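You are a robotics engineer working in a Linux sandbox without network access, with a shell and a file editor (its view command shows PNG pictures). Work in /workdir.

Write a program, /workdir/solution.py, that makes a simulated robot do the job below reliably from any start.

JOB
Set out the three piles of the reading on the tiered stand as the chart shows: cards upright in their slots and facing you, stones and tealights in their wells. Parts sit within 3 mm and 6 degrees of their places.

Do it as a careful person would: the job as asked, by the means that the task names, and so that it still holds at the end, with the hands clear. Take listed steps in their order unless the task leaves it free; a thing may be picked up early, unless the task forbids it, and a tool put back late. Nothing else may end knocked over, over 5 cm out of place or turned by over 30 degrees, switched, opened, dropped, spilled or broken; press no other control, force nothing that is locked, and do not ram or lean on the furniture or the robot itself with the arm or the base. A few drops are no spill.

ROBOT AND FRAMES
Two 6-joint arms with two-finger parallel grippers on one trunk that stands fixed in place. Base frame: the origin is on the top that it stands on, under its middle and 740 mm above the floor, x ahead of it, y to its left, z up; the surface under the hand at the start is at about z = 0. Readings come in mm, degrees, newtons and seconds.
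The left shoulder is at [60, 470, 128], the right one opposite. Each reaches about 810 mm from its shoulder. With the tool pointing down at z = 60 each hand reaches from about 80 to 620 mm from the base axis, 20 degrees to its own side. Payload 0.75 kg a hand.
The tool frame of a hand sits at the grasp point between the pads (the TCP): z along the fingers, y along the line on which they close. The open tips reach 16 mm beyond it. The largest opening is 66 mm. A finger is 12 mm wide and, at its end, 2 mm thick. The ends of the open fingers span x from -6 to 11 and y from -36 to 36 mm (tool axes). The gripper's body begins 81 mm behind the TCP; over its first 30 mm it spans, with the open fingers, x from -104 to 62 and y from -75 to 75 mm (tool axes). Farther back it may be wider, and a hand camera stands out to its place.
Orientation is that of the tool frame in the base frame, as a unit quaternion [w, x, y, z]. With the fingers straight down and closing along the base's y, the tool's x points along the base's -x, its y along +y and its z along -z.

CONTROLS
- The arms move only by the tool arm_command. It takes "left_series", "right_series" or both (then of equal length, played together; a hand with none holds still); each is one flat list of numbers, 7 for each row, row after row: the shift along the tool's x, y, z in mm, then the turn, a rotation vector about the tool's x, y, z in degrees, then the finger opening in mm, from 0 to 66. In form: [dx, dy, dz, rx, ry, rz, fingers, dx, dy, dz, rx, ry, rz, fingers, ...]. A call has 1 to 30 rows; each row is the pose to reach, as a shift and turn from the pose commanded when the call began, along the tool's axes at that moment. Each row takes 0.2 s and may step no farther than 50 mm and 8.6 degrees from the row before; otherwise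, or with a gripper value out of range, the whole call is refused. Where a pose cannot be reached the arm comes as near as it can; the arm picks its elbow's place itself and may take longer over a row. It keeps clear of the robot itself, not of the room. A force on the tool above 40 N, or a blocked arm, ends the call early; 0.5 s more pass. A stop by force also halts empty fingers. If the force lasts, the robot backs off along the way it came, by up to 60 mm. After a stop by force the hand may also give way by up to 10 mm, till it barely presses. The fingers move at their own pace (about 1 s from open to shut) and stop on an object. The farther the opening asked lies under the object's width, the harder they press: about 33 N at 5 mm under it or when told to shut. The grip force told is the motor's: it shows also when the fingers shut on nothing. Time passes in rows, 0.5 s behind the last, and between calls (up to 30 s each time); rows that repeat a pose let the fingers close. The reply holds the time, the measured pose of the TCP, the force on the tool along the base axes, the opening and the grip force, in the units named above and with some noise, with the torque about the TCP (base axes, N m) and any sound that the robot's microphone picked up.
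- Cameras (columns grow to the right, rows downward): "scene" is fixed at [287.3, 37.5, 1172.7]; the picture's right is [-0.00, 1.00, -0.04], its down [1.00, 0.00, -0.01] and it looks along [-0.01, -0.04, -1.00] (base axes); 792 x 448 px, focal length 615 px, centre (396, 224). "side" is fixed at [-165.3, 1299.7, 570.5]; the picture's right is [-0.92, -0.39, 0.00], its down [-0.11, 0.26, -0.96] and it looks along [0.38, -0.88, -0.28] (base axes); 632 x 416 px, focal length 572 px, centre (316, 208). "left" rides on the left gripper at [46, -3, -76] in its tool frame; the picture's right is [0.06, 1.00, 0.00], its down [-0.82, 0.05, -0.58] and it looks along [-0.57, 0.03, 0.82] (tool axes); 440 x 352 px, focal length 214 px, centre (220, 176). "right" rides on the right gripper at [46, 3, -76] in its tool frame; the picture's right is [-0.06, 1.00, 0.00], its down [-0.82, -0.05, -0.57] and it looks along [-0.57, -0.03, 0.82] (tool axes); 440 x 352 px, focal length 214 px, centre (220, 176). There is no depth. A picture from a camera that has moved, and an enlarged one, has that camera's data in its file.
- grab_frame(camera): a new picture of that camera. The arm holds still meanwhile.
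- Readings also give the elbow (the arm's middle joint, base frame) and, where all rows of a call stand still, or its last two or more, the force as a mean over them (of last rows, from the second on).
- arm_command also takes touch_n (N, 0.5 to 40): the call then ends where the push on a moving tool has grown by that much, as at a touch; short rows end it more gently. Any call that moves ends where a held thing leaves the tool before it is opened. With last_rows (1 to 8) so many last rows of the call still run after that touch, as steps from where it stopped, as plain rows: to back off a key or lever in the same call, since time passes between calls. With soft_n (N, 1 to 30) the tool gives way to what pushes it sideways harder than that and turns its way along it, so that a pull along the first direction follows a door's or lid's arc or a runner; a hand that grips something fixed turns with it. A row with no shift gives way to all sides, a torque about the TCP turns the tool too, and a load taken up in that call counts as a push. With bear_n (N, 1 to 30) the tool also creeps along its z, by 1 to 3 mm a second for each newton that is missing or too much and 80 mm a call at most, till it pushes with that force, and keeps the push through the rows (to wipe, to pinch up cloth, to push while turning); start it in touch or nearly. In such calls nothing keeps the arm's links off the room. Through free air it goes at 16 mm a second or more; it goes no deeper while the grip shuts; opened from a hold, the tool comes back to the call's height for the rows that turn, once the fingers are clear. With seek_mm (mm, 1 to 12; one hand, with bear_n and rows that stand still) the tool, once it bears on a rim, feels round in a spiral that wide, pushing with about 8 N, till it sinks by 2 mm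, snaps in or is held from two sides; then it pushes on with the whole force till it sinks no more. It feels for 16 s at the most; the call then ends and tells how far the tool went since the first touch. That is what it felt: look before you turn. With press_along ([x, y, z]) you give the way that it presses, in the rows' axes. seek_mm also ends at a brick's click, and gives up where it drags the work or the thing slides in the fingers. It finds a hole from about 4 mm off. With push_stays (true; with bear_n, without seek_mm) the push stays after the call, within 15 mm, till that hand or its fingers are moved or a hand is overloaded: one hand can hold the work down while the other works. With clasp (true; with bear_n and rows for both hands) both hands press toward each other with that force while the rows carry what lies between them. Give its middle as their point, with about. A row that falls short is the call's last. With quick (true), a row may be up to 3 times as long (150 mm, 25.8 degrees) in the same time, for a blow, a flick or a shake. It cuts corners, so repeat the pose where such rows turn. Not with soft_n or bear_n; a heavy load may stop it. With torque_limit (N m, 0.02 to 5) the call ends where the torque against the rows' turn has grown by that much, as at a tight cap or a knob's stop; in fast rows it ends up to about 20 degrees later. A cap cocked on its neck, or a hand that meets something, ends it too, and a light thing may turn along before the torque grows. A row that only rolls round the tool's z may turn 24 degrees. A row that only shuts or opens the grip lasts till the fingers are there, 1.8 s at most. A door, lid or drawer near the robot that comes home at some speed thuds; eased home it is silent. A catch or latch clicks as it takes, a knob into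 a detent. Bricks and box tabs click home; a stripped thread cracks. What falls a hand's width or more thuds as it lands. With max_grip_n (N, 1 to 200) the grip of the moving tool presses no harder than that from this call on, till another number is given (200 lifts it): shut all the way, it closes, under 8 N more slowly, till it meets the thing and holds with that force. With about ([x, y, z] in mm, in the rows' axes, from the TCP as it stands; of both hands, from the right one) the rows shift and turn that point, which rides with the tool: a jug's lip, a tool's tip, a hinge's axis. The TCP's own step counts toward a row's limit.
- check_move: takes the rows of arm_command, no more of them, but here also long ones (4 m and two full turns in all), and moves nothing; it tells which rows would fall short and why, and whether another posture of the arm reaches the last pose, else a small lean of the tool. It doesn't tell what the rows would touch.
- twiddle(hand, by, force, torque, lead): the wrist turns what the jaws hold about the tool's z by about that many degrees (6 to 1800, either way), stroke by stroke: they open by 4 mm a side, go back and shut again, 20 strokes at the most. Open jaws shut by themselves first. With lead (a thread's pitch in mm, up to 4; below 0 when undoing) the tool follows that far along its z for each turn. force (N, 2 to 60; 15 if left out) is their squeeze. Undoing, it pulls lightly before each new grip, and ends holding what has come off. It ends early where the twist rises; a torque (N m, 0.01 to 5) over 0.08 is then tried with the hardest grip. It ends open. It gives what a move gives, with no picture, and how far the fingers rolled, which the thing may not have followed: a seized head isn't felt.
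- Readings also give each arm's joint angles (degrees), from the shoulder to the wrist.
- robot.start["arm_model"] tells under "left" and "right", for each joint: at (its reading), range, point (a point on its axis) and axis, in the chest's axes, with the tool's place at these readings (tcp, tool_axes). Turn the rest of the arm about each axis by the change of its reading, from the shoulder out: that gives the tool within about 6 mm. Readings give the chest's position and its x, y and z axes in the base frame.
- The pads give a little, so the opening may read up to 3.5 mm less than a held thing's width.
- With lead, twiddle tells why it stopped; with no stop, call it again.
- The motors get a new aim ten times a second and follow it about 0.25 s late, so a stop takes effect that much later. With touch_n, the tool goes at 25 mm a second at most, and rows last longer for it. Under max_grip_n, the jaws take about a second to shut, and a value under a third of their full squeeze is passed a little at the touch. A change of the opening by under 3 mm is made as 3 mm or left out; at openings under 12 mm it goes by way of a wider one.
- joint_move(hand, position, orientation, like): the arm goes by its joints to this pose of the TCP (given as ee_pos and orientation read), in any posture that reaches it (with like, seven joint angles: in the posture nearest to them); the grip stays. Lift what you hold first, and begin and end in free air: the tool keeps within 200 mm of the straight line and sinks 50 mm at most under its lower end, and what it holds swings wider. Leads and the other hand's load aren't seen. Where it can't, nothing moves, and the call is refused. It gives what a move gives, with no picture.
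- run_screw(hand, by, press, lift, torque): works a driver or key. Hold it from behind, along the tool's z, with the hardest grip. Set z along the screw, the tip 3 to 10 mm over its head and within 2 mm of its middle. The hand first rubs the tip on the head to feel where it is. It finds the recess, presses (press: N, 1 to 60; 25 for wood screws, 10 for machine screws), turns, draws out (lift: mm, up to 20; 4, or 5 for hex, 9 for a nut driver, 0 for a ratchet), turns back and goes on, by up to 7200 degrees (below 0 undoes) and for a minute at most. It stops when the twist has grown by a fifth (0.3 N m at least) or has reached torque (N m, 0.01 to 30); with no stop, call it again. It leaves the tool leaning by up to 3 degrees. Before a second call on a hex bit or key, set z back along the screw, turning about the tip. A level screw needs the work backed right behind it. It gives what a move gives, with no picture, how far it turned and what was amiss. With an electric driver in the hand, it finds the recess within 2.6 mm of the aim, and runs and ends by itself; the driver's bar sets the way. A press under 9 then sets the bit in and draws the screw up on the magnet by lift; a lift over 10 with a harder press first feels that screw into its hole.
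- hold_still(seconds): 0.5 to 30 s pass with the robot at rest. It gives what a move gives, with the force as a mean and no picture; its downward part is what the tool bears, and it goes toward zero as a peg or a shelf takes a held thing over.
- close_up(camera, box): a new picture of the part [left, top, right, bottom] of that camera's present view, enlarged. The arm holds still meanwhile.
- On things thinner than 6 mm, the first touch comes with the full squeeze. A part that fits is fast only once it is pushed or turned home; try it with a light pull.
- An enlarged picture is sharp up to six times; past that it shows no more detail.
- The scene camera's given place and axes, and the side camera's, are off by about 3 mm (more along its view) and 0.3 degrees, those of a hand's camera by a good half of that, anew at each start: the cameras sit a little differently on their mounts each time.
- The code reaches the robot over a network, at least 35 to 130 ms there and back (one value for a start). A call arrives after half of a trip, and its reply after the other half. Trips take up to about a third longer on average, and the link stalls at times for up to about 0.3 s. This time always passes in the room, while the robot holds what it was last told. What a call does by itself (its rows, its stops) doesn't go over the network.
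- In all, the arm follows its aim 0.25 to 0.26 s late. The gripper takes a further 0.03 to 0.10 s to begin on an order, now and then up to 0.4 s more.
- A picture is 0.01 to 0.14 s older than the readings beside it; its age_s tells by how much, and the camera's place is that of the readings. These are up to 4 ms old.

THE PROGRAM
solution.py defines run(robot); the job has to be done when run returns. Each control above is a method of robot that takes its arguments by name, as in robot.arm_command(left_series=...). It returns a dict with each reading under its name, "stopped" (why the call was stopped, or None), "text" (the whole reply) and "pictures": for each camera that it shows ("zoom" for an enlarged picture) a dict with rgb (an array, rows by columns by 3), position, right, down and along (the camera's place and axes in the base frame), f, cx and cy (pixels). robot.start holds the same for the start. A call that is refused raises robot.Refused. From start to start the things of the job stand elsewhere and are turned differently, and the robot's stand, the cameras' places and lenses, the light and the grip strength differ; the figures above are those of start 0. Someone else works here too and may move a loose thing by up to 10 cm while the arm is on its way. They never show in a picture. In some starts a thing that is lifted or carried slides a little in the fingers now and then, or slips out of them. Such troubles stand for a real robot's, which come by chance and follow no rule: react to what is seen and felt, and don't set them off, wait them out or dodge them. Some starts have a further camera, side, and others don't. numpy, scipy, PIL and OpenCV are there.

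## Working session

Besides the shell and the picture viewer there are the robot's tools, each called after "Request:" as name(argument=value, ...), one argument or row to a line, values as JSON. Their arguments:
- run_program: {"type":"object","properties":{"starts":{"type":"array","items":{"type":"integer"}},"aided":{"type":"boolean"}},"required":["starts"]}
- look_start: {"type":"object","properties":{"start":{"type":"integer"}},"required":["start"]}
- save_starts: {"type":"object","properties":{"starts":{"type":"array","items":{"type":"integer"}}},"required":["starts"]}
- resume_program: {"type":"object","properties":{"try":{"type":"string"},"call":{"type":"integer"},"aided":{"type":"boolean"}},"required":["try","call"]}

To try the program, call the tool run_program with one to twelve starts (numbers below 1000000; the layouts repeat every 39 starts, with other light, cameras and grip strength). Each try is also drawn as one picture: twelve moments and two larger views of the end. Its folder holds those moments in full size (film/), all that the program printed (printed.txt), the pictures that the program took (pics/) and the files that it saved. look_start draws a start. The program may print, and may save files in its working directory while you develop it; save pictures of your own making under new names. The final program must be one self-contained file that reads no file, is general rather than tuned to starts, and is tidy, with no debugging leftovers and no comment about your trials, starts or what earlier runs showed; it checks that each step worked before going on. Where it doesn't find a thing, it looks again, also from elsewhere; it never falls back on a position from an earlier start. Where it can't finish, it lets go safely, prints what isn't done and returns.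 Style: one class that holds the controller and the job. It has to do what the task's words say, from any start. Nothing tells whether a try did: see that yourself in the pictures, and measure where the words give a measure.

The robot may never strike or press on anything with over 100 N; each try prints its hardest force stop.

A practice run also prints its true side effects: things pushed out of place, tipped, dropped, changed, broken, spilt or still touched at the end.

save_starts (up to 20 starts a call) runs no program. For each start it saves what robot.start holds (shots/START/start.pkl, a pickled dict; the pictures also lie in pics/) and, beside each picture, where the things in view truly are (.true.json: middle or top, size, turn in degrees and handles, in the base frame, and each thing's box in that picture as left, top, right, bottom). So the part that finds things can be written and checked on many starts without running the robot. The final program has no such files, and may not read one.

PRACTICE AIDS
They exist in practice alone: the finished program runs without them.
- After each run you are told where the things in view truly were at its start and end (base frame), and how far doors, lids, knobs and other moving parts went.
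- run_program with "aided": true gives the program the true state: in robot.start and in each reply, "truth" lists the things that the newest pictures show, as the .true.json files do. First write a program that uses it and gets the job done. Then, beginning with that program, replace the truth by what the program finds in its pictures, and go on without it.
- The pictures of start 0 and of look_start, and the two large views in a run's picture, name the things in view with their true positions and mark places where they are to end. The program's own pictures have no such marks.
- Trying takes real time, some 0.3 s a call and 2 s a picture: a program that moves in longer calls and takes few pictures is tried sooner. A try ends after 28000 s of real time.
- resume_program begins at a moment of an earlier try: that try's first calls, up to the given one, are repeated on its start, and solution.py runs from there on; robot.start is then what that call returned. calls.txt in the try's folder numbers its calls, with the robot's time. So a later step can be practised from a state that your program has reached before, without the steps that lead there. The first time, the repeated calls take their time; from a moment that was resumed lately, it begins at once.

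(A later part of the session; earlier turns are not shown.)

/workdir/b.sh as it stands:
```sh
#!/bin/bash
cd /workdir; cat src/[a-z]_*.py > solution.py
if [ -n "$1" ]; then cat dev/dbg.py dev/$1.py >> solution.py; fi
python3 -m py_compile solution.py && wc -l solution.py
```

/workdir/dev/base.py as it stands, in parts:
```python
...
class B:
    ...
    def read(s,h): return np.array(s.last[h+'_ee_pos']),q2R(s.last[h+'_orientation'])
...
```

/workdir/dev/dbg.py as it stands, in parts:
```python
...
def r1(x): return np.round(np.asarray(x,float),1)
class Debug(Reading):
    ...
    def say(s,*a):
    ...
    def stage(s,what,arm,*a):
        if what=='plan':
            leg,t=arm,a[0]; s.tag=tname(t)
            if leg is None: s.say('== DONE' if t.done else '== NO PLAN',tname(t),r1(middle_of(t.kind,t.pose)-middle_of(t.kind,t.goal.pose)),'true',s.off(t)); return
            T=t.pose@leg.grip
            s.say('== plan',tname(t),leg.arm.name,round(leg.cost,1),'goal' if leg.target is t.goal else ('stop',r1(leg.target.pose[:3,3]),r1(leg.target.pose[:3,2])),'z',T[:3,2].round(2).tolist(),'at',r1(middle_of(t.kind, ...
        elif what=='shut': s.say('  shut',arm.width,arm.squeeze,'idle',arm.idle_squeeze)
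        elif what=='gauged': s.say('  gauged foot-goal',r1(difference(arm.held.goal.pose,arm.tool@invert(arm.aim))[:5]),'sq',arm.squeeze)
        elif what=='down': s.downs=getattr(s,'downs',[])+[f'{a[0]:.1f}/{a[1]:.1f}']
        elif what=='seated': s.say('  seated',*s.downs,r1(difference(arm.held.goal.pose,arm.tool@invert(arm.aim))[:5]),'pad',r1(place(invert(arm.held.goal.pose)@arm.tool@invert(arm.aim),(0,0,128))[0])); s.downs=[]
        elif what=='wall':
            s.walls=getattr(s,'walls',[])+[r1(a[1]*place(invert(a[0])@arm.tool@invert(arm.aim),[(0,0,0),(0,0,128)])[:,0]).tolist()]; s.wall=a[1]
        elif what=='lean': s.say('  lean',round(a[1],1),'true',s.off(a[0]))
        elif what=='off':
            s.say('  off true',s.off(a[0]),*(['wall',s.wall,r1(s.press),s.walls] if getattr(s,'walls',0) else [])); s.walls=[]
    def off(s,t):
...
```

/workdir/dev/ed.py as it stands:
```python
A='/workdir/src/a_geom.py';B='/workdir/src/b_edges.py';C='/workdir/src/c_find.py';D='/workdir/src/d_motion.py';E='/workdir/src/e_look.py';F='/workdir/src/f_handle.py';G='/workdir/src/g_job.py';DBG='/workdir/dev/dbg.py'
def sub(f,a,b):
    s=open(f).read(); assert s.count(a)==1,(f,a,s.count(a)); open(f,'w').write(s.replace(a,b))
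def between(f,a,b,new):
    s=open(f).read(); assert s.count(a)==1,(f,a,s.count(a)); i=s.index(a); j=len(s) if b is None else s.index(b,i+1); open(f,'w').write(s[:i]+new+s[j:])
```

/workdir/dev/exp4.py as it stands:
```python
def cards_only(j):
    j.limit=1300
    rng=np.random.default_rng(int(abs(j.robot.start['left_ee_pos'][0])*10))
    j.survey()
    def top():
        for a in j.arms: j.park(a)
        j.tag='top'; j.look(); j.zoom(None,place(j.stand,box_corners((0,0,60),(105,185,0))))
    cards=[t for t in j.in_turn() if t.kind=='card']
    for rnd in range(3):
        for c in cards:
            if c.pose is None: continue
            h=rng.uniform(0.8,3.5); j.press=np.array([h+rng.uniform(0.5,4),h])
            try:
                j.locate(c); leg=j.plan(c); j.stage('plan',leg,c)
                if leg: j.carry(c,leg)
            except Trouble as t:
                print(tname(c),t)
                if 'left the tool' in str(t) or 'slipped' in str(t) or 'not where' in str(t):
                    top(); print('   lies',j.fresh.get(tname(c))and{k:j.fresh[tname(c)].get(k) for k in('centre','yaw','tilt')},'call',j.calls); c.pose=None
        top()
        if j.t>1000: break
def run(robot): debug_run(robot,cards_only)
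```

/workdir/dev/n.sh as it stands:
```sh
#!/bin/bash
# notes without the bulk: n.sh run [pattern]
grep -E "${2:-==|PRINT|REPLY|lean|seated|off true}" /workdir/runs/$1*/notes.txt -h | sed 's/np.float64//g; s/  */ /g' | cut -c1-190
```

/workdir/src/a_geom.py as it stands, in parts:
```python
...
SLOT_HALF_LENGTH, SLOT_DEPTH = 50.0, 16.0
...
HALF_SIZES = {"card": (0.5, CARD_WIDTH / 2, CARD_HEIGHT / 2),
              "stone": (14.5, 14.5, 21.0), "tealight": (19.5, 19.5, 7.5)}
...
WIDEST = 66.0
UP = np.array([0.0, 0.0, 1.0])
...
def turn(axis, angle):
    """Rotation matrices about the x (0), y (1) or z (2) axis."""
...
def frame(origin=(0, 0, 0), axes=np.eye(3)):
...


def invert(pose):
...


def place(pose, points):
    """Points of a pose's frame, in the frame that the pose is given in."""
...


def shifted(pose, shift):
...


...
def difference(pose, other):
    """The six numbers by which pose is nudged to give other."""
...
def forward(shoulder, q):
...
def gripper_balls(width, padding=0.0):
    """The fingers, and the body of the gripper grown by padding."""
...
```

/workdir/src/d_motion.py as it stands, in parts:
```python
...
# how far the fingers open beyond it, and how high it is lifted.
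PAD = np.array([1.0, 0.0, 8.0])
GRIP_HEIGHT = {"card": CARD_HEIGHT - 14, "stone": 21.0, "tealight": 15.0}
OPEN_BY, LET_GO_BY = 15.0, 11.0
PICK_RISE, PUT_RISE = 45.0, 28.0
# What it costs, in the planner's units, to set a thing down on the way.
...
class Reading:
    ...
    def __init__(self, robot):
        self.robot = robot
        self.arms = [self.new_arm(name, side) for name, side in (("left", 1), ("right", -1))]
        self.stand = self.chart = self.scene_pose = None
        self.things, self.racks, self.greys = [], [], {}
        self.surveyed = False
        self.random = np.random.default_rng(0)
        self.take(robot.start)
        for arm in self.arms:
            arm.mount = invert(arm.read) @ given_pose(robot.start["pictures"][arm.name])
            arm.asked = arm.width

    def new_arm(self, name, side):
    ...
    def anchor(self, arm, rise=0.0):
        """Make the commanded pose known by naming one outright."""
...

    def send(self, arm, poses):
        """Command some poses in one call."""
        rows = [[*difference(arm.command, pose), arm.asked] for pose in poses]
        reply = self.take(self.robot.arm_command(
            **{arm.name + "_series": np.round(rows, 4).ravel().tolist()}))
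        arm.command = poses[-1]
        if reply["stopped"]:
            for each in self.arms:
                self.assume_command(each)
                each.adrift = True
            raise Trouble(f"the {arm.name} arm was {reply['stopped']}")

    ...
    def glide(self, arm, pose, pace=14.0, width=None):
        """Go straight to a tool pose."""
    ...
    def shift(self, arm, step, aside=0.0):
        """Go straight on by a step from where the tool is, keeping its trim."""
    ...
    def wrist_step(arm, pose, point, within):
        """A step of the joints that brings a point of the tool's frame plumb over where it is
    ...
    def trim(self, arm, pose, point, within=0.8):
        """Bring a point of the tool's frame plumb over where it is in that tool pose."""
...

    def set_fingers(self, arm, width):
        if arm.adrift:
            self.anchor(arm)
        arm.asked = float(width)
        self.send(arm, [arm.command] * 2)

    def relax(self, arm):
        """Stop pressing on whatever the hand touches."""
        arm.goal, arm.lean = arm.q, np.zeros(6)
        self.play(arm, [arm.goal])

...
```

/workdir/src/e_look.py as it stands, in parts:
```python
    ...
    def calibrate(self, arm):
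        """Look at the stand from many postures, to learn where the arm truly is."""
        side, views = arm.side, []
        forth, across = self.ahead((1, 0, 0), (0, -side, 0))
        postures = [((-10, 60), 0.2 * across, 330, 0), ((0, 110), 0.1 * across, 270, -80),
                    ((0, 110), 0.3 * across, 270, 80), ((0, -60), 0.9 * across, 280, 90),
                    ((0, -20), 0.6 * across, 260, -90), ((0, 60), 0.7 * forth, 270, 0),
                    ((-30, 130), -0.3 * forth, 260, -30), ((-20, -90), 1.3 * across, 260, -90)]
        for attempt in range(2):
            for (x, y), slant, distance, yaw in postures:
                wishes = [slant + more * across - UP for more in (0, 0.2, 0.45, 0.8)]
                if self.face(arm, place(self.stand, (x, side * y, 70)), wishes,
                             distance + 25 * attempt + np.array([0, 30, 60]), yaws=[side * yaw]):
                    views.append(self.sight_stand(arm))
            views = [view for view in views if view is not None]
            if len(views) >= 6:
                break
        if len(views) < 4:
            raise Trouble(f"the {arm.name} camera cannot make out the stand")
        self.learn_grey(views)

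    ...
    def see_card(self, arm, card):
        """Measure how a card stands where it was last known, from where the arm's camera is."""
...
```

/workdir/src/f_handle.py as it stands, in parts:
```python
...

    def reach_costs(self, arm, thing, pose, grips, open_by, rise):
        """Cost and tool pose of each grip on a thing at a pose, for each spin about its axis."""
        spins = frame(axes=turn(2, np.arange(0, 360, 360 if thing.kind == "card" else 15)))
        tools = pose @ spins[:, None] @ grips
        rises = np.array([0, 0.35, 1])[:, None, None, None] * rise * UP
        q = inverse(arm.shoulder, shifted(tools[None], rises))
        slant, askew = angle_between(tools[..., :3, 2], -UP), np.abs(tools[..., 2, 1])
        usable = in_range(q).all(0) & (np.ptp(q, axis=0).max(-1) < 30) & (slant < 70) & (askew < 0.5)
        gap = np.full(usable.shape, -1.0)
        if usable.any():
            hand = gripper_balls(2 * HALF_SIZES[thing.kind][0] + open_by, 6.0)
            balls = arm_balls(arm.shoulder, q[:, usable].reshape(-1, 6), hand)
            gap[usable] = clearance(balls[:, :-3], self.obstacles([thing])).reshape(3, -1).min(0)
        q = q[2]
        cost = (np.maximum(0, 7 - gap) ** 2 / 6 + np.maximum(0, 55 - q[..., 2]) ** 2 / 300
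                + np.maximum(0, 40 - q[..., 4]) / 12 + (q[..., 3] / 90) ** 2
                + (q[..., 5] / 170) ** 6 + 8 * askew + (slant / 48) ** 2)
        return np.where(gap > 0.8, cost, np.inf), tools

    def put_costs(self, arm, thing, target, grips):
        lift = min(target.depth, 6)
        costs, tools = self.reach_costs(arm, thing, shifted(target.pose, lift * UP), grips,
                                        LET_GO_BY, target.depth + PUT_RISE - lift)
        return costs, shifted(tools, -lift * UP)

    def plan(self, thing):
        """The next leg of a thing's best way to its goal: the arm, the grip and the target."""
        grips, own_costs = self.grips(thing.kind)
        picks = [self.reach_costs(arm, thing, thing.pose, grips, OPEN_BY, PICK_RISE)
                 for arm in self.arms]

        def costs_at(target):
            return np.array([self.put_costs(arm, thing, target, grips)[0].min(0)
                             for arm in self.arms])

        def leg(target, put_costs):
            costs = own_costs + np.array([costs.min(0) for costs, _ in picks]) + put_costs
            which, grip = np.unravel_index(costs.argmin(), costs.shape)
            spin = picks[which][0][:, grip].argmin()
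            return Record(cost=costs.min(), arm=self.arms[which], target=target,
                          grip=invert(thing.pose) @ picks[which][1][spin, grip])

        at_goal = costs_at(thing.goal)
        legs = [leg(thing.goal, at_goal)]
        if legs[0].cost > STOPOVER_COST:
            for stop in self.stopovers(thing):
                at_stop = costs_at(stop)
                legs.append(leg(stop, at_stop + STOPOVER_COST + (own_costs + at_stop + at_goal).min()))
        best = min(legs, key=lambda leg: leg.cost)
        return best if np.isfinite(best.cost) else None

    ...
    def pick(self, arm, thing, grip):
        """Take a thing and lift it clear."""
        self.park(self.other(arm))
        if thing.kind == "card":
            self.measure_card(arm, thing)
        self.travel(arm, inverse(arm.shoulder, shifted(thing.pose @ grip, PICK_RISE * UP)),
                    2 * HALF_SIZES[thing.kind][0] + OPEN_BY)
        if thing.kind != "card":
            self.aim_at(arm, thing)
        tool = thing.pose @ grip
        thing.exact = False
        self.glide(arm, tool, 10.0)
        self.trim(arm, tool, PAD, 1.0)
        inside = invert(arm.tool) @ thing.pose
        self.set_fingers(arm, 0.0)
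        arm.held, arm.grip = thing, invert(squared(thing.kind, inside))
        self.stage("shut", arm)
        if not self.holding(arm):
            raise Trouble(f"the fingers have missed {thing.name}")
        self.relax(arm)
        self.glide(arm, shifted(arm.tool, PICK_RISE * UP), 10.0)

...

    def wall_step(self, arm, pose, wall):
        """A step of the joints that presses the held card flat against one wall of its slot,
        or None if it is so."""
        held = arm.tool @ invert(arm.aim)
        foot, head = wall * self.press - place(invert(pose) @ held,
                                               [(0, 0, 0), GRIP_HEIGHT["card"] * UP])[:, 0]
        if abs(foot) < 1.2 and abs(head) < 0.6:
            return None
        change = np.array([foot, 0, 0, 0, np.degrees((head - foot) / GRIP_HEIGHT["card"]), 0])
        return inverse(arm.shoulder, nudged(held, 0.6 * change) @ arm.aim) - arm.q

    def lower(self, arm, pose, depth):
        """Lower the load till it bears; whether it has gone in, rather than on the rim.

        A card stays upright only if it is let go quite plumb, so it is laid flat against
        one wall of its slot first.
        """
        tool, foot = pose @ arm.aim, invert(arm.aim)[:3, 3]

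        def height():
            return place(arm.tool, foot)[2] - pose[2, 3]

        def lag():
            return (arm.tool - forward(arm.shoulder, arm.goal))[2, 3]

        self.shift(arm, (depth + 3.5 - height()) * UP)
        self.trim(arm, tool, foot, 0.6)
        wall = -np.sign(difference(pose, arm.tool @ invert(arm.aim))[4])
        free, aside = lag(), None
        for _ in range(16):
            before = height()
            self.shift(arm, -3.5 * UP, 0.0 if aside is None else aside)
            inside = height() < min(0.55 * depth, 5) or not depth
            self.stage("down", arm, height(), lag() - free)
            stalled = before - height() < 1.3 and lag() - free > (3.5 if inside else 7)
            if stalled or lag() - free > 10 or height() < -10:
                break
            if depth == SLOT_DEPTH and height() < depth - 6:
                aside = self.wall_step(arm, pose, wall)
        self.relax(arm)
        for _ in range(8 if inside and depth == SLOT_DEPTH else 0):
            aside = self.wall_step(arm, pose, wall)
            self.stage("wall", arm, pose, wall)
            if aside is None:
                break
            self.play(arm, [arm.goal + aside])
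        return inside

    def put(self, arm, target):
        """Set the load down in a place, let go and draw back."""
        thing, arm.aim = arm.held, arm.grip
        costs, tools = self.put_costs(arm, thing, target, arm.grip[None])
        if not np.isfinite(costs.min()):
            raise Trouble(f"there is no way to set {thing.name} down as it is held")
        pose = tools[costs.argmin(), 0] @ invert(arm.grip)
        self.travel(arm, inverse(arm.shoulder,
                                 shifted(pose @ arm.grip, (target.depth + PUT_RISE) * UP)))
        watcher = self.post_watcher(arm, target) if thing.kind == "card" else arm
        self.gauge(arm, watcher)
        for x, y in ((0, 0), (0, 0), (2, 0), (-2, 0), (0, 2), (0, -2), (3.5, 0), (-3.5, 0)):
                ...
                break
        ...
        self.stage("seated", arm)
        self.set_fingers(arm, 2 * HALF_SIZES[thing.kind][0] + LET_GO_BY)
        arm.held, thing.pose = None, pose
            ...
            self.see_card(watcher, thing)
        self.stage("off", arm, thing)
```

```bash
cd /workdir && cat > dev/p1.py <<'E'
exec(open('/workdir/dev/ed.py').read())
between(F,"    def wall_step(self","    def put(self",'''    def lower(self, arm, pose, depth):
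        """Lower the load till it bears; whether it has gone in, rather than on the rim.
        A card's foot is eased against the near wall of its slot on the way."""
        tool, foot = pose @ arm.aim, invert(arm.aim)[:3, 3]

        def height():
            return place(arm.tool, foot)[2] - pose[2, 3]

        def lag():
            return (arm.tool - forward(arm.shoulder, arm.goal))[2, 3]

        self.shift(arm, (depth + 3.5 - height()) * UP)
        self.trim(arm, tool, foot, 0.6)
        free, aside = lag(), None
        for _ in range(16):
            before = height()
            self.shift(arm, -3.5 * UP, 0.0 if aside is None else aside)
            inside = height() < min(0.55 * depth, 5) or not depth
            self.stage("down", arm, height(), lag() - free)
            stalled = before - height() < 1.3 and lag() - free > (3.5 if inside else 7)
            if stalled or lag() - free > 10 or height() < -10:
                break
            if depth == SLOT_DEPTH and height() < depth - 4:
                aside = self.wrist_step(arm, shifted(tool, -3 * pose[:3, 0]), foot, 0.9)
        self.relax(arm)
        return inside

    def stand_up(self, arm, watcher, card, seat):
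        """Tip a card that leans back between the open fingers upright.

        Its slot leaves a card room to lean too far, and it stays up only if it is quite
        plumb.  With its foot at the near wall, that wall stops it just there.
        """
        tip = np.array([1.0, 0.0, FINGERTIP])
        off = place(invert(seat) @ arm.tool, tip)[0]
        self.trim(arm, shifted(arm.tool, (-3 - off) * seat[:3, 0]), tip, 0.6)
        for width in (12.0, 9.5, 7.0, 4.5):
            self.set_fingers(arm, width, LET_GO_WIDTHS["card"])
            if watcher is None:
                break
            self.see_card(watcher, card)
            self.stage("toss", arm, card, seat, width, place(invert(seat) @ arm.tool, tip)[0])
            if card.exact and difference(seat, card.pose)[4] < 1.3:
                break

''')
sub(F,'''        pose = tools[costs.argmin(), 0] @ invert(arm.grip)
''','''        seat = tools[costs.argmin(), 0] @ invert(arm.grip)
        pose = seat @ frame(axes=turn(1, 2.0 * (thing.kind == "card")))
''')
between(F,"        self.set_fingers(arm, 2 * HALF_SIZES[thing.kind][0] + LET_GO_BY)",'        self.stage("off"','''        self.set_fingers(arm, LET_GO_WIDTHS[thing.kind])
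        arm.held, thing.pose = None, seat
        if thing.kind == "card":
            self.stand_up(arm, watcher, thing, seat)
        self.glide(arm, shifted(arm.tool, PICK_RISE * UP))
        if thing.kind == "card" and watcher is not None:
            self.see_card(watcher, thing)
''')
sub(F,"def reach_costs(self, arm, thing, pose, grips, open_by, rise):","def reach_costs(self, arm, thing, pose, grips, width, rise):")
sub(F,"gripper_balls(2 * HALF_SIZES[thing.kind][0] + open_by, 6.0)","gripper_balls(width, 6.0)")
sub(F,"""                                        LET_GO_BY, target.depth""","""                                        LET_GO_WIDTHS[thing.kind], target.depth""")
sub(F,"thing.pose, grips, OPEN_BY, PICK_RISE)","thing.pose, grips, OPEN_WIDTHS[thing.kind],\n                                  PICK_RISE)")
sub(F,"2 * HALF_SIZES[thing.kind][0] + OPEN_BY)","OPEN_WIDTHS[thing.kind])")
sub(G,"2 * HALF_SIZES[thing.kind][0] + OPEN_BY)","OPEN_WIDTHS[thing.kind])")
sub(D,"OPEN_BY, LET_GO_BY = 15.0, 11.0\n",'''OPEN_WIDTHS = {"card": 16.0, "stone": 44.0, "tealight": 54.0}
LET_GO_WIDTHS = {"card": 18.0, "stone": 40.0, "tealight": 50.0}
''')
sub(D,"PAD = np.array([1.0, 0.0, 8.0])\n","PAD, FINGERTIP = np.array([1.0, 0.0, 8.0]), 16.0\n")
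between(D,"    def send(self","        reply = self.take",'''    def send(self, arm, poses, widths=None):
        """Command some poses in one call."""
        rows = [[*difference(arm.command, pose), width]
                for pose, width in zip(poses, widths or [arm.asked] * len(poses))]
''')
between(D,"    def set_fingers(self","    def relax",'''    def set_fingers(self, arm, *widths):
        """Move the fingers to each of these openings in turn."""
        if arm.adrift:
            self.anchor(arm)
        arm.asked = widths[-1]
        self.send(arm, [arm.command] * (len(widths) + 1), [*widths, arm.asked])

''')
sub(D,"arm.asked = arm.width\n","arm.asked = min(max(arm.width, 0.0), WIDEST)\n")
between(DBG,"        elif what=='wall':","        elif what=='lean':","""        elif what=='toss': s.say('  toss',a[2],'tip',round(a[3],1),'w',arm.width,'lean',round(difference(a[1],a[0].pose)[4],1),'true',s.off(a[0]))
""")
sub(DBG,",*(['wall',s.wall,r1(s.press),s.walls] if getattr(s,'walls',0) else [])); s.walls=[]",")")
sub('/workdir/dev/exp4.py',"            h=rng.uniform(0.8,3.5); j.press=np.array([h+rng.uniform(0.5,4),h])\n","")
sub('/workdir/dev/exp4.py',"range(3)","range(2)")
sub('/workdir/dev/exp4.py',"j.t>1000","j.t>720")
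E
python3 dev/p1.py; ./b.sh exp4; dev/n.sh 020_start5 '==|PRINT|seated|off true' | cut -c1-150 | head -30
```

```text
2028 solution.py
[64 t=117 p29] == plan leaf card left 7.2 ('stop', array([284.6, 19.3, 17. ]), array([0., 0., 1.])) z [-0.0, -0.0, -1.0] at [378.1 247. 81.9] off [ 8.
[97 t=161 p32] seated 14.2/-0.3 9.1/-1.8 9.0/1.5 6.6/2.7 3.4/2.9 1.6/4.6 1.7/8.1 [-88.8 234.4 -47.7 -0.4 1.5] pad -85.3
[100 t=164 p33] off true ([-85.0, 237.0, -50.0], 1) wall -1.0 [5.3 1.7] [[3.3, 0.4], [3.2, 0.3], [4.3, 1.0], [4.4, 1.1], [4.4, 1.1], [4.4, 1.1], [4.4,
[100 t=164 p33] == plan star card left 7.7 ('stop', array([326.6, 19.6, 42. ]), array([0., 0., 1.])) z [0.0, -0.17, -0.98] at [428. 247.1 81.9] off [ 
[172 t=250 p40] seated 17.0/1.3 15.0/2.8 14.6/6.0 14.1/8.9 17.8/1.0 15.1/1.8 14.8/4.9 14.7/8.3 19.3/2.0 15.3/1.5 14.7/4.3 14.2/7.4 19.5/0.6 15.5/0.1 1
[175 t=253 p41] off true ([1.0, 235.0, 0.0], 0) wall 1.0 [5.1 1.2] [[2.8, -1.1], [2.8, -0.8], [3.9, 0.3], [5.3, 1.4]]
[175 t=253 p41] == plan feather card left 3.8 goal z [-0.0, -0.77, -0.64] at [229.2 247. 81.8] off [-56.9 463.7 -6.2]
[235 t=328 p46] seated 15.6/2.1 13.7/3.6 13.0/6.2 13.0/9.5 22.3/2.3 18.2/1.7 16.5/3.4 15.4/5.6 14.5/7.9 22.5/-0.1 21.4/2.2 15.6/-0.1 10.6/-1.5 7.1/-1.
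[238 t=331 p47] off true ([-3.0, 1.0, 0.0], 2) wall -1.0 [4.4 2.1] [[2.4, 0.8], [2.4, 0.7], [2.5, 0.5], [2.7, 0.5], [3.0, 0.7], [2.8, 0.7], [2.6, 0.7]
[238 t=331 p47] == plan flame card left 2.6 goal z [-0.0, -0.64, -0.77] at [279. 247. 81.9] off [-90.3 345.1 -56.1]
[264 t=372 p51] seated 11.7/-1.6 6.9/-2.9 3.4/-2.7 3.1/0.4 1.1/1.8 -0.2/3.8 -1.0/6.4 [ 3.4 -2.5 -0.9 -0. -1. ] pad 1.1
[267 t=376 p52] off true ([1.0, -1.0, 0.0], 0) wall 1.0 [4. 1.1] [[3.4, 1.1]]
[267 t=376 p52] == plan moon card right 1.1 goal z [0.0, 0.5, -0.87] at [ 311.5 -444. 82. ] off [ -57. -463.8 -56. ]
[298 t=424 p56] seated 15.8/-0.4 12.3/-0.4 7.9/-1.3 4.3/-1.4 -0.7/-3.0 -0.7/0.5 -1.0/3.6 [-4.5 0.5 -0.6 0.7 0.9] pad -2.4
[301 t=428 p57] off true ([-3.0, -1.0, 0.0], 3) wall -1.0 [4.9 2.8] [[0.7, 0.2], [0.8, 0.3], [2.8, 1.5], [2.9, 1.7], [4.5, 2.4]]
[301 t=428 p57] == plan heart card right 0.9 goal z [-0.0, 0.34, -0.94] at [ 429.9 -443.2 82.1] off [ 103.4 -462.8 -30.9]
[429 t=570 p70] PRINT the middle card of pile 1 does not go in
[542 t=682 p79] PRINT the middle card of pile 1 does not go in
[561 t=703 p81] seated 15.8/1.2 13.8/2.7 11.6/3.9 10.3/6.1 9.8/9.1 18.4/2.3 16.2/3.6 14.0/4.8 11.5/5.8 9.9/7.7 9.3/10.5 19.0/2.8 16.4/3.6 12.3/3.0 11.
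[564 t=706 p82] off true ([-41.0, -116.0, -25.0], 0) wall 1.0 [5. 2.4] [[5.3, 2.1]]
[564 t=706 p82] == plan river card left 2.1 goal z [-0.0, -0.0, -1.0] at [328.5 247. 81.9] off [ 43.9 227.7 -6.1]
[690 t=848 p95] PRINT the low card of pile 1 does not go in
[822 t=977 p107] PRINT the low card of pile 1 does not go in
[822 t=977 p107] PRINT there is no way to set the low card of pile 1 down as it is held
[822 t=977 p107] PRINT there is no way to set the low card of pile 1 down as it is held
[822 t=977 p107] PRINT there is no way to set the low card of pile 1 down as it is held
[824 t=981 p107] == plan sun card right 0.0 goal z [0.0, -0.0, -1.0] at [ 251.2 -444.1 81.9] off [ -76.1 -345.7 -31.1]
[864 t=1038 p111] seated 14.3/0.9 13.6/3.7 9.5/3.1 9.0/6.1 8.6/9.1 15.8/0.4 13.1/1.2 10.8/2.4 9.7/4.9 9.2/7.8 20.5/0.7 16.6/0.3 16.0/3.2 12.4/3.1 11.3
[867 t=1041 p112] off true ([-2.0, -2.0, 0.0], 2) wall -1.0 [3.1 2.2] [[0.6, 0.6], [0.5, 0.5], [0.6, 0.6], [0.5, 0.7], [2.7, 1.9]]
[867 t=1041 p112] == plan key card right 2.2 goal z [0.0, 0.0, -1.0] at [ 370.9 -443.1 81.8] off [ 85.5 -344.4 -6.2]
```

```bash
cd /workdir && ls && wc -l src/*.py && cat src/a_geom.py
```

```text
__pycache__
b.sh
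dev
pics
runs
shots
solution.py
src
start0
view
  329 src/a_geom.py
  239 src/b_edges.py
  237 src/c_find.py
  318 src/d_motion.py
  429 src/e_look.py
  278 src/f_handle.py
   97 src/g_job.py
 1927 total
"""Set out a three-pile card reading on the tiered stand, as its chart shows.

Lengths are in mm and angles in degrees.  A pose is a 4 x 4 matrix in the base
frame.  Joint angles run from the shoulder to the tool and are the true ones,
that is, the readings plus the offsets found by looking at the stand.
"""

from functools import partial
from itertools import product
from types import SimpleNamespace as Record

import cv2
import numpy as np
from scipy.linalg import block_diag
from scipy.optimize import least_squares, linear_sum_assignment
from scipy.sparse.csgraph import dijkstra
from scipy.spatial.transform import Rotation

# The stand, in its own frame: origin on the table under its middle.
MAT_TOP, MAT_FRONT, MAT_BACK, MAT_HALF_WIDTH = 9.0, -121.0, 164.0, 410.0
STAND_FRONT, STAND_BACK, STAND_HALF_WIDTH = -102.9, 103.1, 182.7
TRAY_TOP = 27.0
STEP_START, STEP_DEPTH = -24.0, 42.0
STEP_TOPS, STEP_NAMES = (33.0, 58.0, 83.0), ("low", "middle", "top")
PILE_YS = (118.0, 0.0, -118.0)
SLOT_HALF_LENGTH, SLOT_DEPTH = 50.0, 16.0
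WELL_X = -64.7
WELLS = {"stone": Record(y=31.0, radius=15.2, depth=8.0),
         "tealight": Record(y=-26.9, radius=20.8, depth=5.0)}

# The loose things, in their own frames: origin in the middle of the foot.
CARD_WIDTH, CARD_HEIGHT = 97.0, 142.0
RACK_FLOOR, RACK_DEPTH = 11.0, 18.0
PRINT_SCALE = np.array([1.0, 0.99, 0.99])
HALF_SIZES = {"card": (0.5, CARD_WIDTH / 2, CARD_HEIGHT / 2),
              "stone": (14.5, 14.5, 21.0), "tealight": (19.5, 19.5, 7.5)}
# Radius and height of the rings that outline a stone, and the wax of a tealight.
PROFILES = {"stone": [(13.1, 0), (14.1, 1.5), (14.4, 6), (14.6, 14), (14.6, 21), (13.4, 27),
                      (12.1, 32), (9.0, 37), (6.3, 40.5), (3.5, 42)],
            "tealight": [(18.2, 14.3)]}
# Redness and blueness, against the grey mat, of the parts and of what lies around them.
PART_COLOURS = {("green", "stone"): (-0.39, -0.33), ("pink", "stone"): (0.18, 0.02),
                ("blue", "stone"): (-0.12, 0.55), ("yellow", "tealight"): (0.13, -1.07),
                ("teal", "tealight"): (-0.91, -0.04), ("pink", "tealight"): (0.62, 0.30)}
OTHER_COLOURS = [(0.0, 0.0), (0.08, -0.15), (0.16, -0.31), (0.34, -0.41), (0.3, -0.25),
                 (0.55, -0.45), (0.2, -0.5)]

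# The chart, in its own frame: origin in the middle of its lower edge.
CHART_WIDTH, CHART_HEIGHT, CHART_LEAN = 421.0, 302.0, 30.2
CHART_COLUMNS, CHART_ROWS = (117.5, 1.0, -115.5), (89.8, 157.5, 225.1)
THUMBNAIL_SIZE = np.array([0.0, 42.8, 63.3])
CHART_SPOTS = {"stone": (-2.0, 36.0), "tealight": (-57.0, 36.0)}

# The arms.
UPPER_ARM, ELBOW_SET, FOREARM, HAND = 305.94, 11.31, 300.0, 199.75
JOINT_LOW = np.array([-120.0, -70.0, 30.0, -150.0, 12.0, -168.0])
JOINT_HIGH = np.array([120.0, 64.0, 160.0, 150.0, 116.0, 168.0])
WIDEST = 66.0
UP = np.array([0.0, 0.0, 1.0])


class Trouble(Exception):
    """A step did not work out."""


# --------------------------------------------------------------------------
# Frames

def turn(axis, angle):
    """Rotation matrices about the x (0), y (1) or z (2) axis."""
    angle = np.radians(angle)
    matrix = np.zeros(np.shape(angle) + (3, 3))
    i, j = (axis + 1) % 3, (axis + 2) % 3
    matrix[..., axis, axis] = 1
    matrix[..., i, i] = matrix[..., j, j] = np.cos(angle)
    matrix[..., j, i] = np.sin(angle)
    matrix[..., i, j] = -np.sin(angle)
    return matrix


def heading(pose):
    return np.degrees(np.arctan2(pose[1, 0], pose[0, 0]))


def rotation(vector):
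    return Rotation.from_rotvec(vector, degrees=True).as_matrix()


def rotation_vector(matrix):
    return Rotation.from_matrix(matrix).as_rotvec(degrees=True)


def frame(origin=(0, 0, 0), axes=np.eye(3)):
    origin, axes = np.asarray(origin, float), np.asarray(axes, float)
    pose = np.zeros(np.broadcast_shapes(origin.shape[:-1], axes.shape[:-2]) + (4, 4))
    pose[..., :3, :3], pose[..., :3, 3], pose[..., 3, 3] = axes, origin, 1
    return pose


def invert(pose):
    return np.linalg.inv(pose)


def place(pose, points):
    """Points of a pose's frame, in the frame that the pose is given in."""
    return np.asarray(points, float) @ pose[:3, :3].T + pose[:3, 3]


def shifted(pose, shift):
    return frame(pose[..., :3, 3] + shift, pose[..., :3, :3])


def nudged(pose, change):
    """A pose shifted and turned along its own axes by six numbers."""
    return pose @ frame(change[:3], rotation(change[3:]))


def difference(pose, other):
    """The six numbers by which pose is nudged to give other."""
    step = invert(pose) @ other
    return np.r_[step[:3, 3], rotation_vector(step[:3, :3])]


def unit(vectors):
    vectors = np.asarray(vectors, float)
    return vectors / (np.linalg.norm(vectors, axis=-1, keepdims=True) + 1e-12)


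def angle_between(a, b):
    return np.degrees(np.arccos(np.clip((unit(a) * unit(b)).sum(-1), -1, 1)))


def swing(a, b):
    """The least rotation that takes direction a to direction b."""
    return rotation(unit(np.cross(a, b)) * angle_between(a, b)[..., None])


def pointing_down(yaw, tilt=0.0):
    """Tool axes for fingers that point down, tilted about their closing line."""
    return turn(2, yaw) @ turn(1, 180.0 + np.asarray(tilt))


# --------------------------------------------------------------------------
# Arm kinematics

def linkage(shoulder, q):
    """Elbow, wrist and tool pose for joint angles of shape (..., 6)."""
    base = turn(2, q[..., 0])
    elbow = shoulder + UPPER_ARM * (base @ turn(1, q[..., 1] + ELBOW_SET))[..., 2]
    forearm = base @ turn(1, q[..., 1] + q[..., 2] - 90)
    wrist = elbow + FOREARM * forearm[..., 0]
    axes = forearm @ turn(0, q[..., 3]) @ turn(1, q[..., 4] + 90) @ turn(2, q[..., 5])
    return elbow, wrist, frame(wrist + HAND * axes[..., 2], axes)


def forward(shoulder, q):
    return linkage(shoulder, q)[2]


def inverse(shoulder, tool):
    """Joint angles, elbow up and wrist bent down, for tool poses."""
    reach = tool[..., :3, 3] - HAND * tool[..., :3, 2] - shoulder
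    out, up = np.hypot(reach[..., 0], reach[..., 1]), reach[..., 2]
    span = np.hypot(out, up)
    cosine = (UPPER_ARM ** 2 + span ** 2 - FOREARM ** 2) / (2 * UPPER_ARM * span)
    upper = np.arctan2(out, up) - np.arccos(np.clip(cosine, -1, 1))
    dip = np.degrees(np.arctan2(UPPER_ARM * np.cos(upper) - up, out - UPPER_ARM * np.sin(upper)))
    base = np.degrees(np.arctan2(reach[..., 1], reach[..., 0]))
    lift = np.degrees(upper) - ELBOW_SET
    hand = np.swapaxes(turn(2, base) @ turn(1, dip), -1, -2) @ tool[..., :3, :3] @ turn(1, -90.0)
    wrist = np.degrees([np.arctan2(hand[..., 1, 0], -hand[..., 2, 0]),
                        np.arccos(np.clip(hand[..., 0, 0], -1, 1)),
                        np.arctan2(hand[..., 0, 1], hand[..., 0, 2])])
    return np.stack([base, lift, dip + 90 - lift, *wrist], axis=-1)


def in_range(q):
    return ((q >= JOINT_LOW) & (q <= JOINT_HIGH)).all(-1)


def shoulder_load(q):
    """Gravity's torque on the shoulder, as a share of that at full stretch."""
    upper = np.sin(np.radians(q[..., 1] + ELBOW_SET))
    lower = np.cos(np.radians(q[..., 1] + q[..., 2] - 90))
    hand = forward(np.zeros(3), q * [0, 1, 1, 1, 1, 1])[..., 0, 2]
    return 0.585 * upper + 0.355 * lower + 0.06 * hand


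def joint_loads(q):
    """Gravity's torque on each joint, as a share of its most, less its usual share."""
    roll, pitch = np.radians(q[..., 3]), np.radians(q[..., 4])
    dip = np.radians(q[..., 1] + q[..., 2] - 90)
    loads = np.zeros(q.shape)
    loads[..., 1] = shoulder_load(q) - 0.7
    loads[..., 2] = np.cos(dip) - 0.8
    loads[..., 3] = -np.cos(dip) * np.sin(roll) * np.sin(pitch)
    loads[..., 4] = np.cos(dip) * np.cos(roll) * np.cos(pitch) - np.sin(dip) * np.sin(pitch)
    return loads


def droop(q):
    """How far each joint comes to rest from its command, friction aside."""
    sag = np.zeros(q.shape)
    sag[..., 1] = 1.6 * shoulder_load(q) + 0.08
    sag[..., 2] = 0.5
    sag[..., 4] = 0.1
    return sag


def friction(q):
    """How far each joint trails its command."""
    lag = np.zeros(q.shape) + [0.3, 0.0, 0.38, 0.11, 0.11, 0.18]
    lag[..., 1] = 0.15 + 0.75 * np.abs(shoulder_load(q))
    return lag


# --------------------------------------------------------------------------
# Bodies: the robot is a set of balls (x, y, z, radius), the room a set of solids.

def gripper_balls(width, padding=0.0):
    """The fingers, and the body of the gripper grown by padding."""
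    fingers, body = [], [(53, 0, -78, 15), (-5, 0, -112, 32), (-42, 0, -112, 22),
                         (0, 0, -150, 30), (0, 0, -195, 34)]
    for side in (-1, 1):
        for z in (14.5, 10, 4, -4, -14, -27, -42, -58):
            back = min(16 - z, 56)
            radius, half = max(1.5, 1 + 0.195 * back), 6 + 0.3 * back
            fingers += [(x + 1, side * (width / 2 + radius), z, radius)
                        for x in (radius - half, 0, half - radius)]
        body += [(x, side * y, -84, 16) for x in (-8, 8) for y in (12, 37, 62)]
        body += [(x, side * 12, z, 13) for x in (-95, -66) for z in (-101, -124)]
    return np.vstack([fingers, np.add(body, [0, 0, 0, padding])])


def thing_balls(kind):
    if kind == "card":
        across = np.linspace(-0.5, 0.5, 8) * (CARD_WIDTH - 2)
        return np.array([(0, y, z, 1) for y in across
                         for z in np.linspace(1, CARD_HEIGHT - 1, 11)
                         if z < 2 or abs(y) == across[-1]])
    if kind == "stone":
        return np.array([(0, 0, 13, 14.5), (0, 0, 29, 13)], float)
    around = np.radians(np.arange(0, 360, 45))
    return np.array([(12 * np.cos(a), 12 * np.sin(a), 7.5, 7.5) for a in around])


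def arm_balls(shoulder, q, hand_balls):
    """All balls of an arm for joint angles of shape (n, 6), as (n, balls, 4)."""
    elbow, wrist, tool = linkage(shoulder, q)
    along = np.linspace(0, 1, 7)[:-1, None]
    corner = shoulder + FOREARM * (turn(2, q[:, 0]) @ turn(1, q[:, 1]))[..., 2]
    centres = [hand_balls[:, :3] @ np.swapaxes(tool[:, :3, :3], 1, 2) + tool[:, None, :3, 3],
               elbow[:, None] + along * (wrist - elbow)[:, None], corner[:, None],
               elbow[:, None] + along[1:4] * (shoulder - elbow)[:, None]]
    radii = np.r_[hand_balls[:, 3], [36] * 10]
    centres = np.concatenate(centres, axis=1)
    return np.dstack([centres, np.broadcast_to(radii, centres.shape[:2])])


def solid(pose, low, high, round_=False):
    """A box, or the cylinder within it, by two corners in a pose's frame."""
    low, high = np.asarray(low, float), np.asarray(high, float)
    return Record(pose=pose @ frame((low + high) / 2), half=(high - low) / 2, round=round_)


def thing_solid(kind, pose, slack=0.0):
    x, y, z = HALF_SIZES[kind]
    return solid(pose, (-x - slack, -y - slack, 0), (x + slack, y + slack, 2 * z + slack),
                 kind != "card")


def stand_solids(stand):
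    solids = [solid(stand, (STAND_FRONT, -STAND_HALF_WIDTH, -20),
                    (STEP_START, STAND_HALF_WIDTH, TRAY_TOP))]
    for i, top in enumerate(STEP_TOPS):
        solids.append(solid(stand, (STEP_START + i * STEP_DEPTH, -STAND_HALF_WIDTH, -20),
                            (STEP_START + (i + 1) * STEP_DEPTH, STAND_HALF_WIDTH, top)))
    return solids


def clearance(balls, solids):
    """The least gap to any solid, for each set in balls of shape (n, balls, 4)."""
    gap = np.full(len(balls), 1e3)
    centres, radii = balls[..., :3], balls[..., 3]
    low, high = centres.min((0, 1)), centres.max((0, 1))
    for body in solids:
        extent = np.abs(body.pose[:3, :3]) @ body.half + 80
        if (body.pose[:3, 3] + extent < low).any() or (body.pose[:3, 3] - extent > high).any():
            continue
        x, y, z = np.moveaxis(np.abs((centres - body.pose[:3, 3]) @ body.pose[:3, :3]), -1, 0)
        if body.round:
            out = [np.hypot(x, y) - body.half[0], z - body.half[2]]
        else:
            out = [x - body.half[0], y - body.half[1], z - body.half[2]]
        outside = np.sqrt(sum(np.maximum(part, 0) ** 2 for part in out))
        inside = np.minimum(np.maximum.reduce(out), 0)
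        gap = np.minimum(gap, (outside + inside - radii).min(1))
    return gap


def ball_clearance(balls, others):
    """The least gap to the big balls of another arm."""
    mine, others = balls[:, balls[0, :, 3] > 10], others[others[:, 3] > 4]
    squares = ((mine[..., :3] ** 2).sum(-1)[..., None] + (others[:, :3] ** 2).sum(-1)
               - 2 * mine[..., :3] @ others[:, :3].T)
    return (np.sqrt(np.maximum(squares, 0)) - mine[..., 3:] - others[:, 3]).min((1, 2))


def hidden(eye, points, solids, balls=()):
    """Which points a solid or a ball hides from the eye."""
    result = np.zeros(len(points), bool)
    for body in solids:
        local = invert(body.pose)
        start = place(local, points)
        ray = place(local, eye) - start + 1e-9
        half = np.where(body.half > 3, body.half - 2, body.half)
        a, b = (-half - start) / ray, (half - start) / ray
        enter, leave = np.minimum(a, b).max(1), np.maximum(a, b).min(1)
        result |= (enter < leave) & (leave > 0) & (enter < 1)
    if len(balls):
        centres, radii = balls[:, :3] - eye, 1.35 * balls[:, 3] + 1
        ahead = np.linalg.norm(centres, axis=1) > radii + 2
        centres, radii = centres[ahead], radii[ahead]
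        length = np.linalg.norm(points - eye, axis=1, keepdims=True)
        along = (points - eye) @ centres.T / length
        near = (centres ** 2).sum(1) - along ** 2 < radii ** 2
        result |= (near & (along > 0) & (along < length)).any(1)
    return result
```

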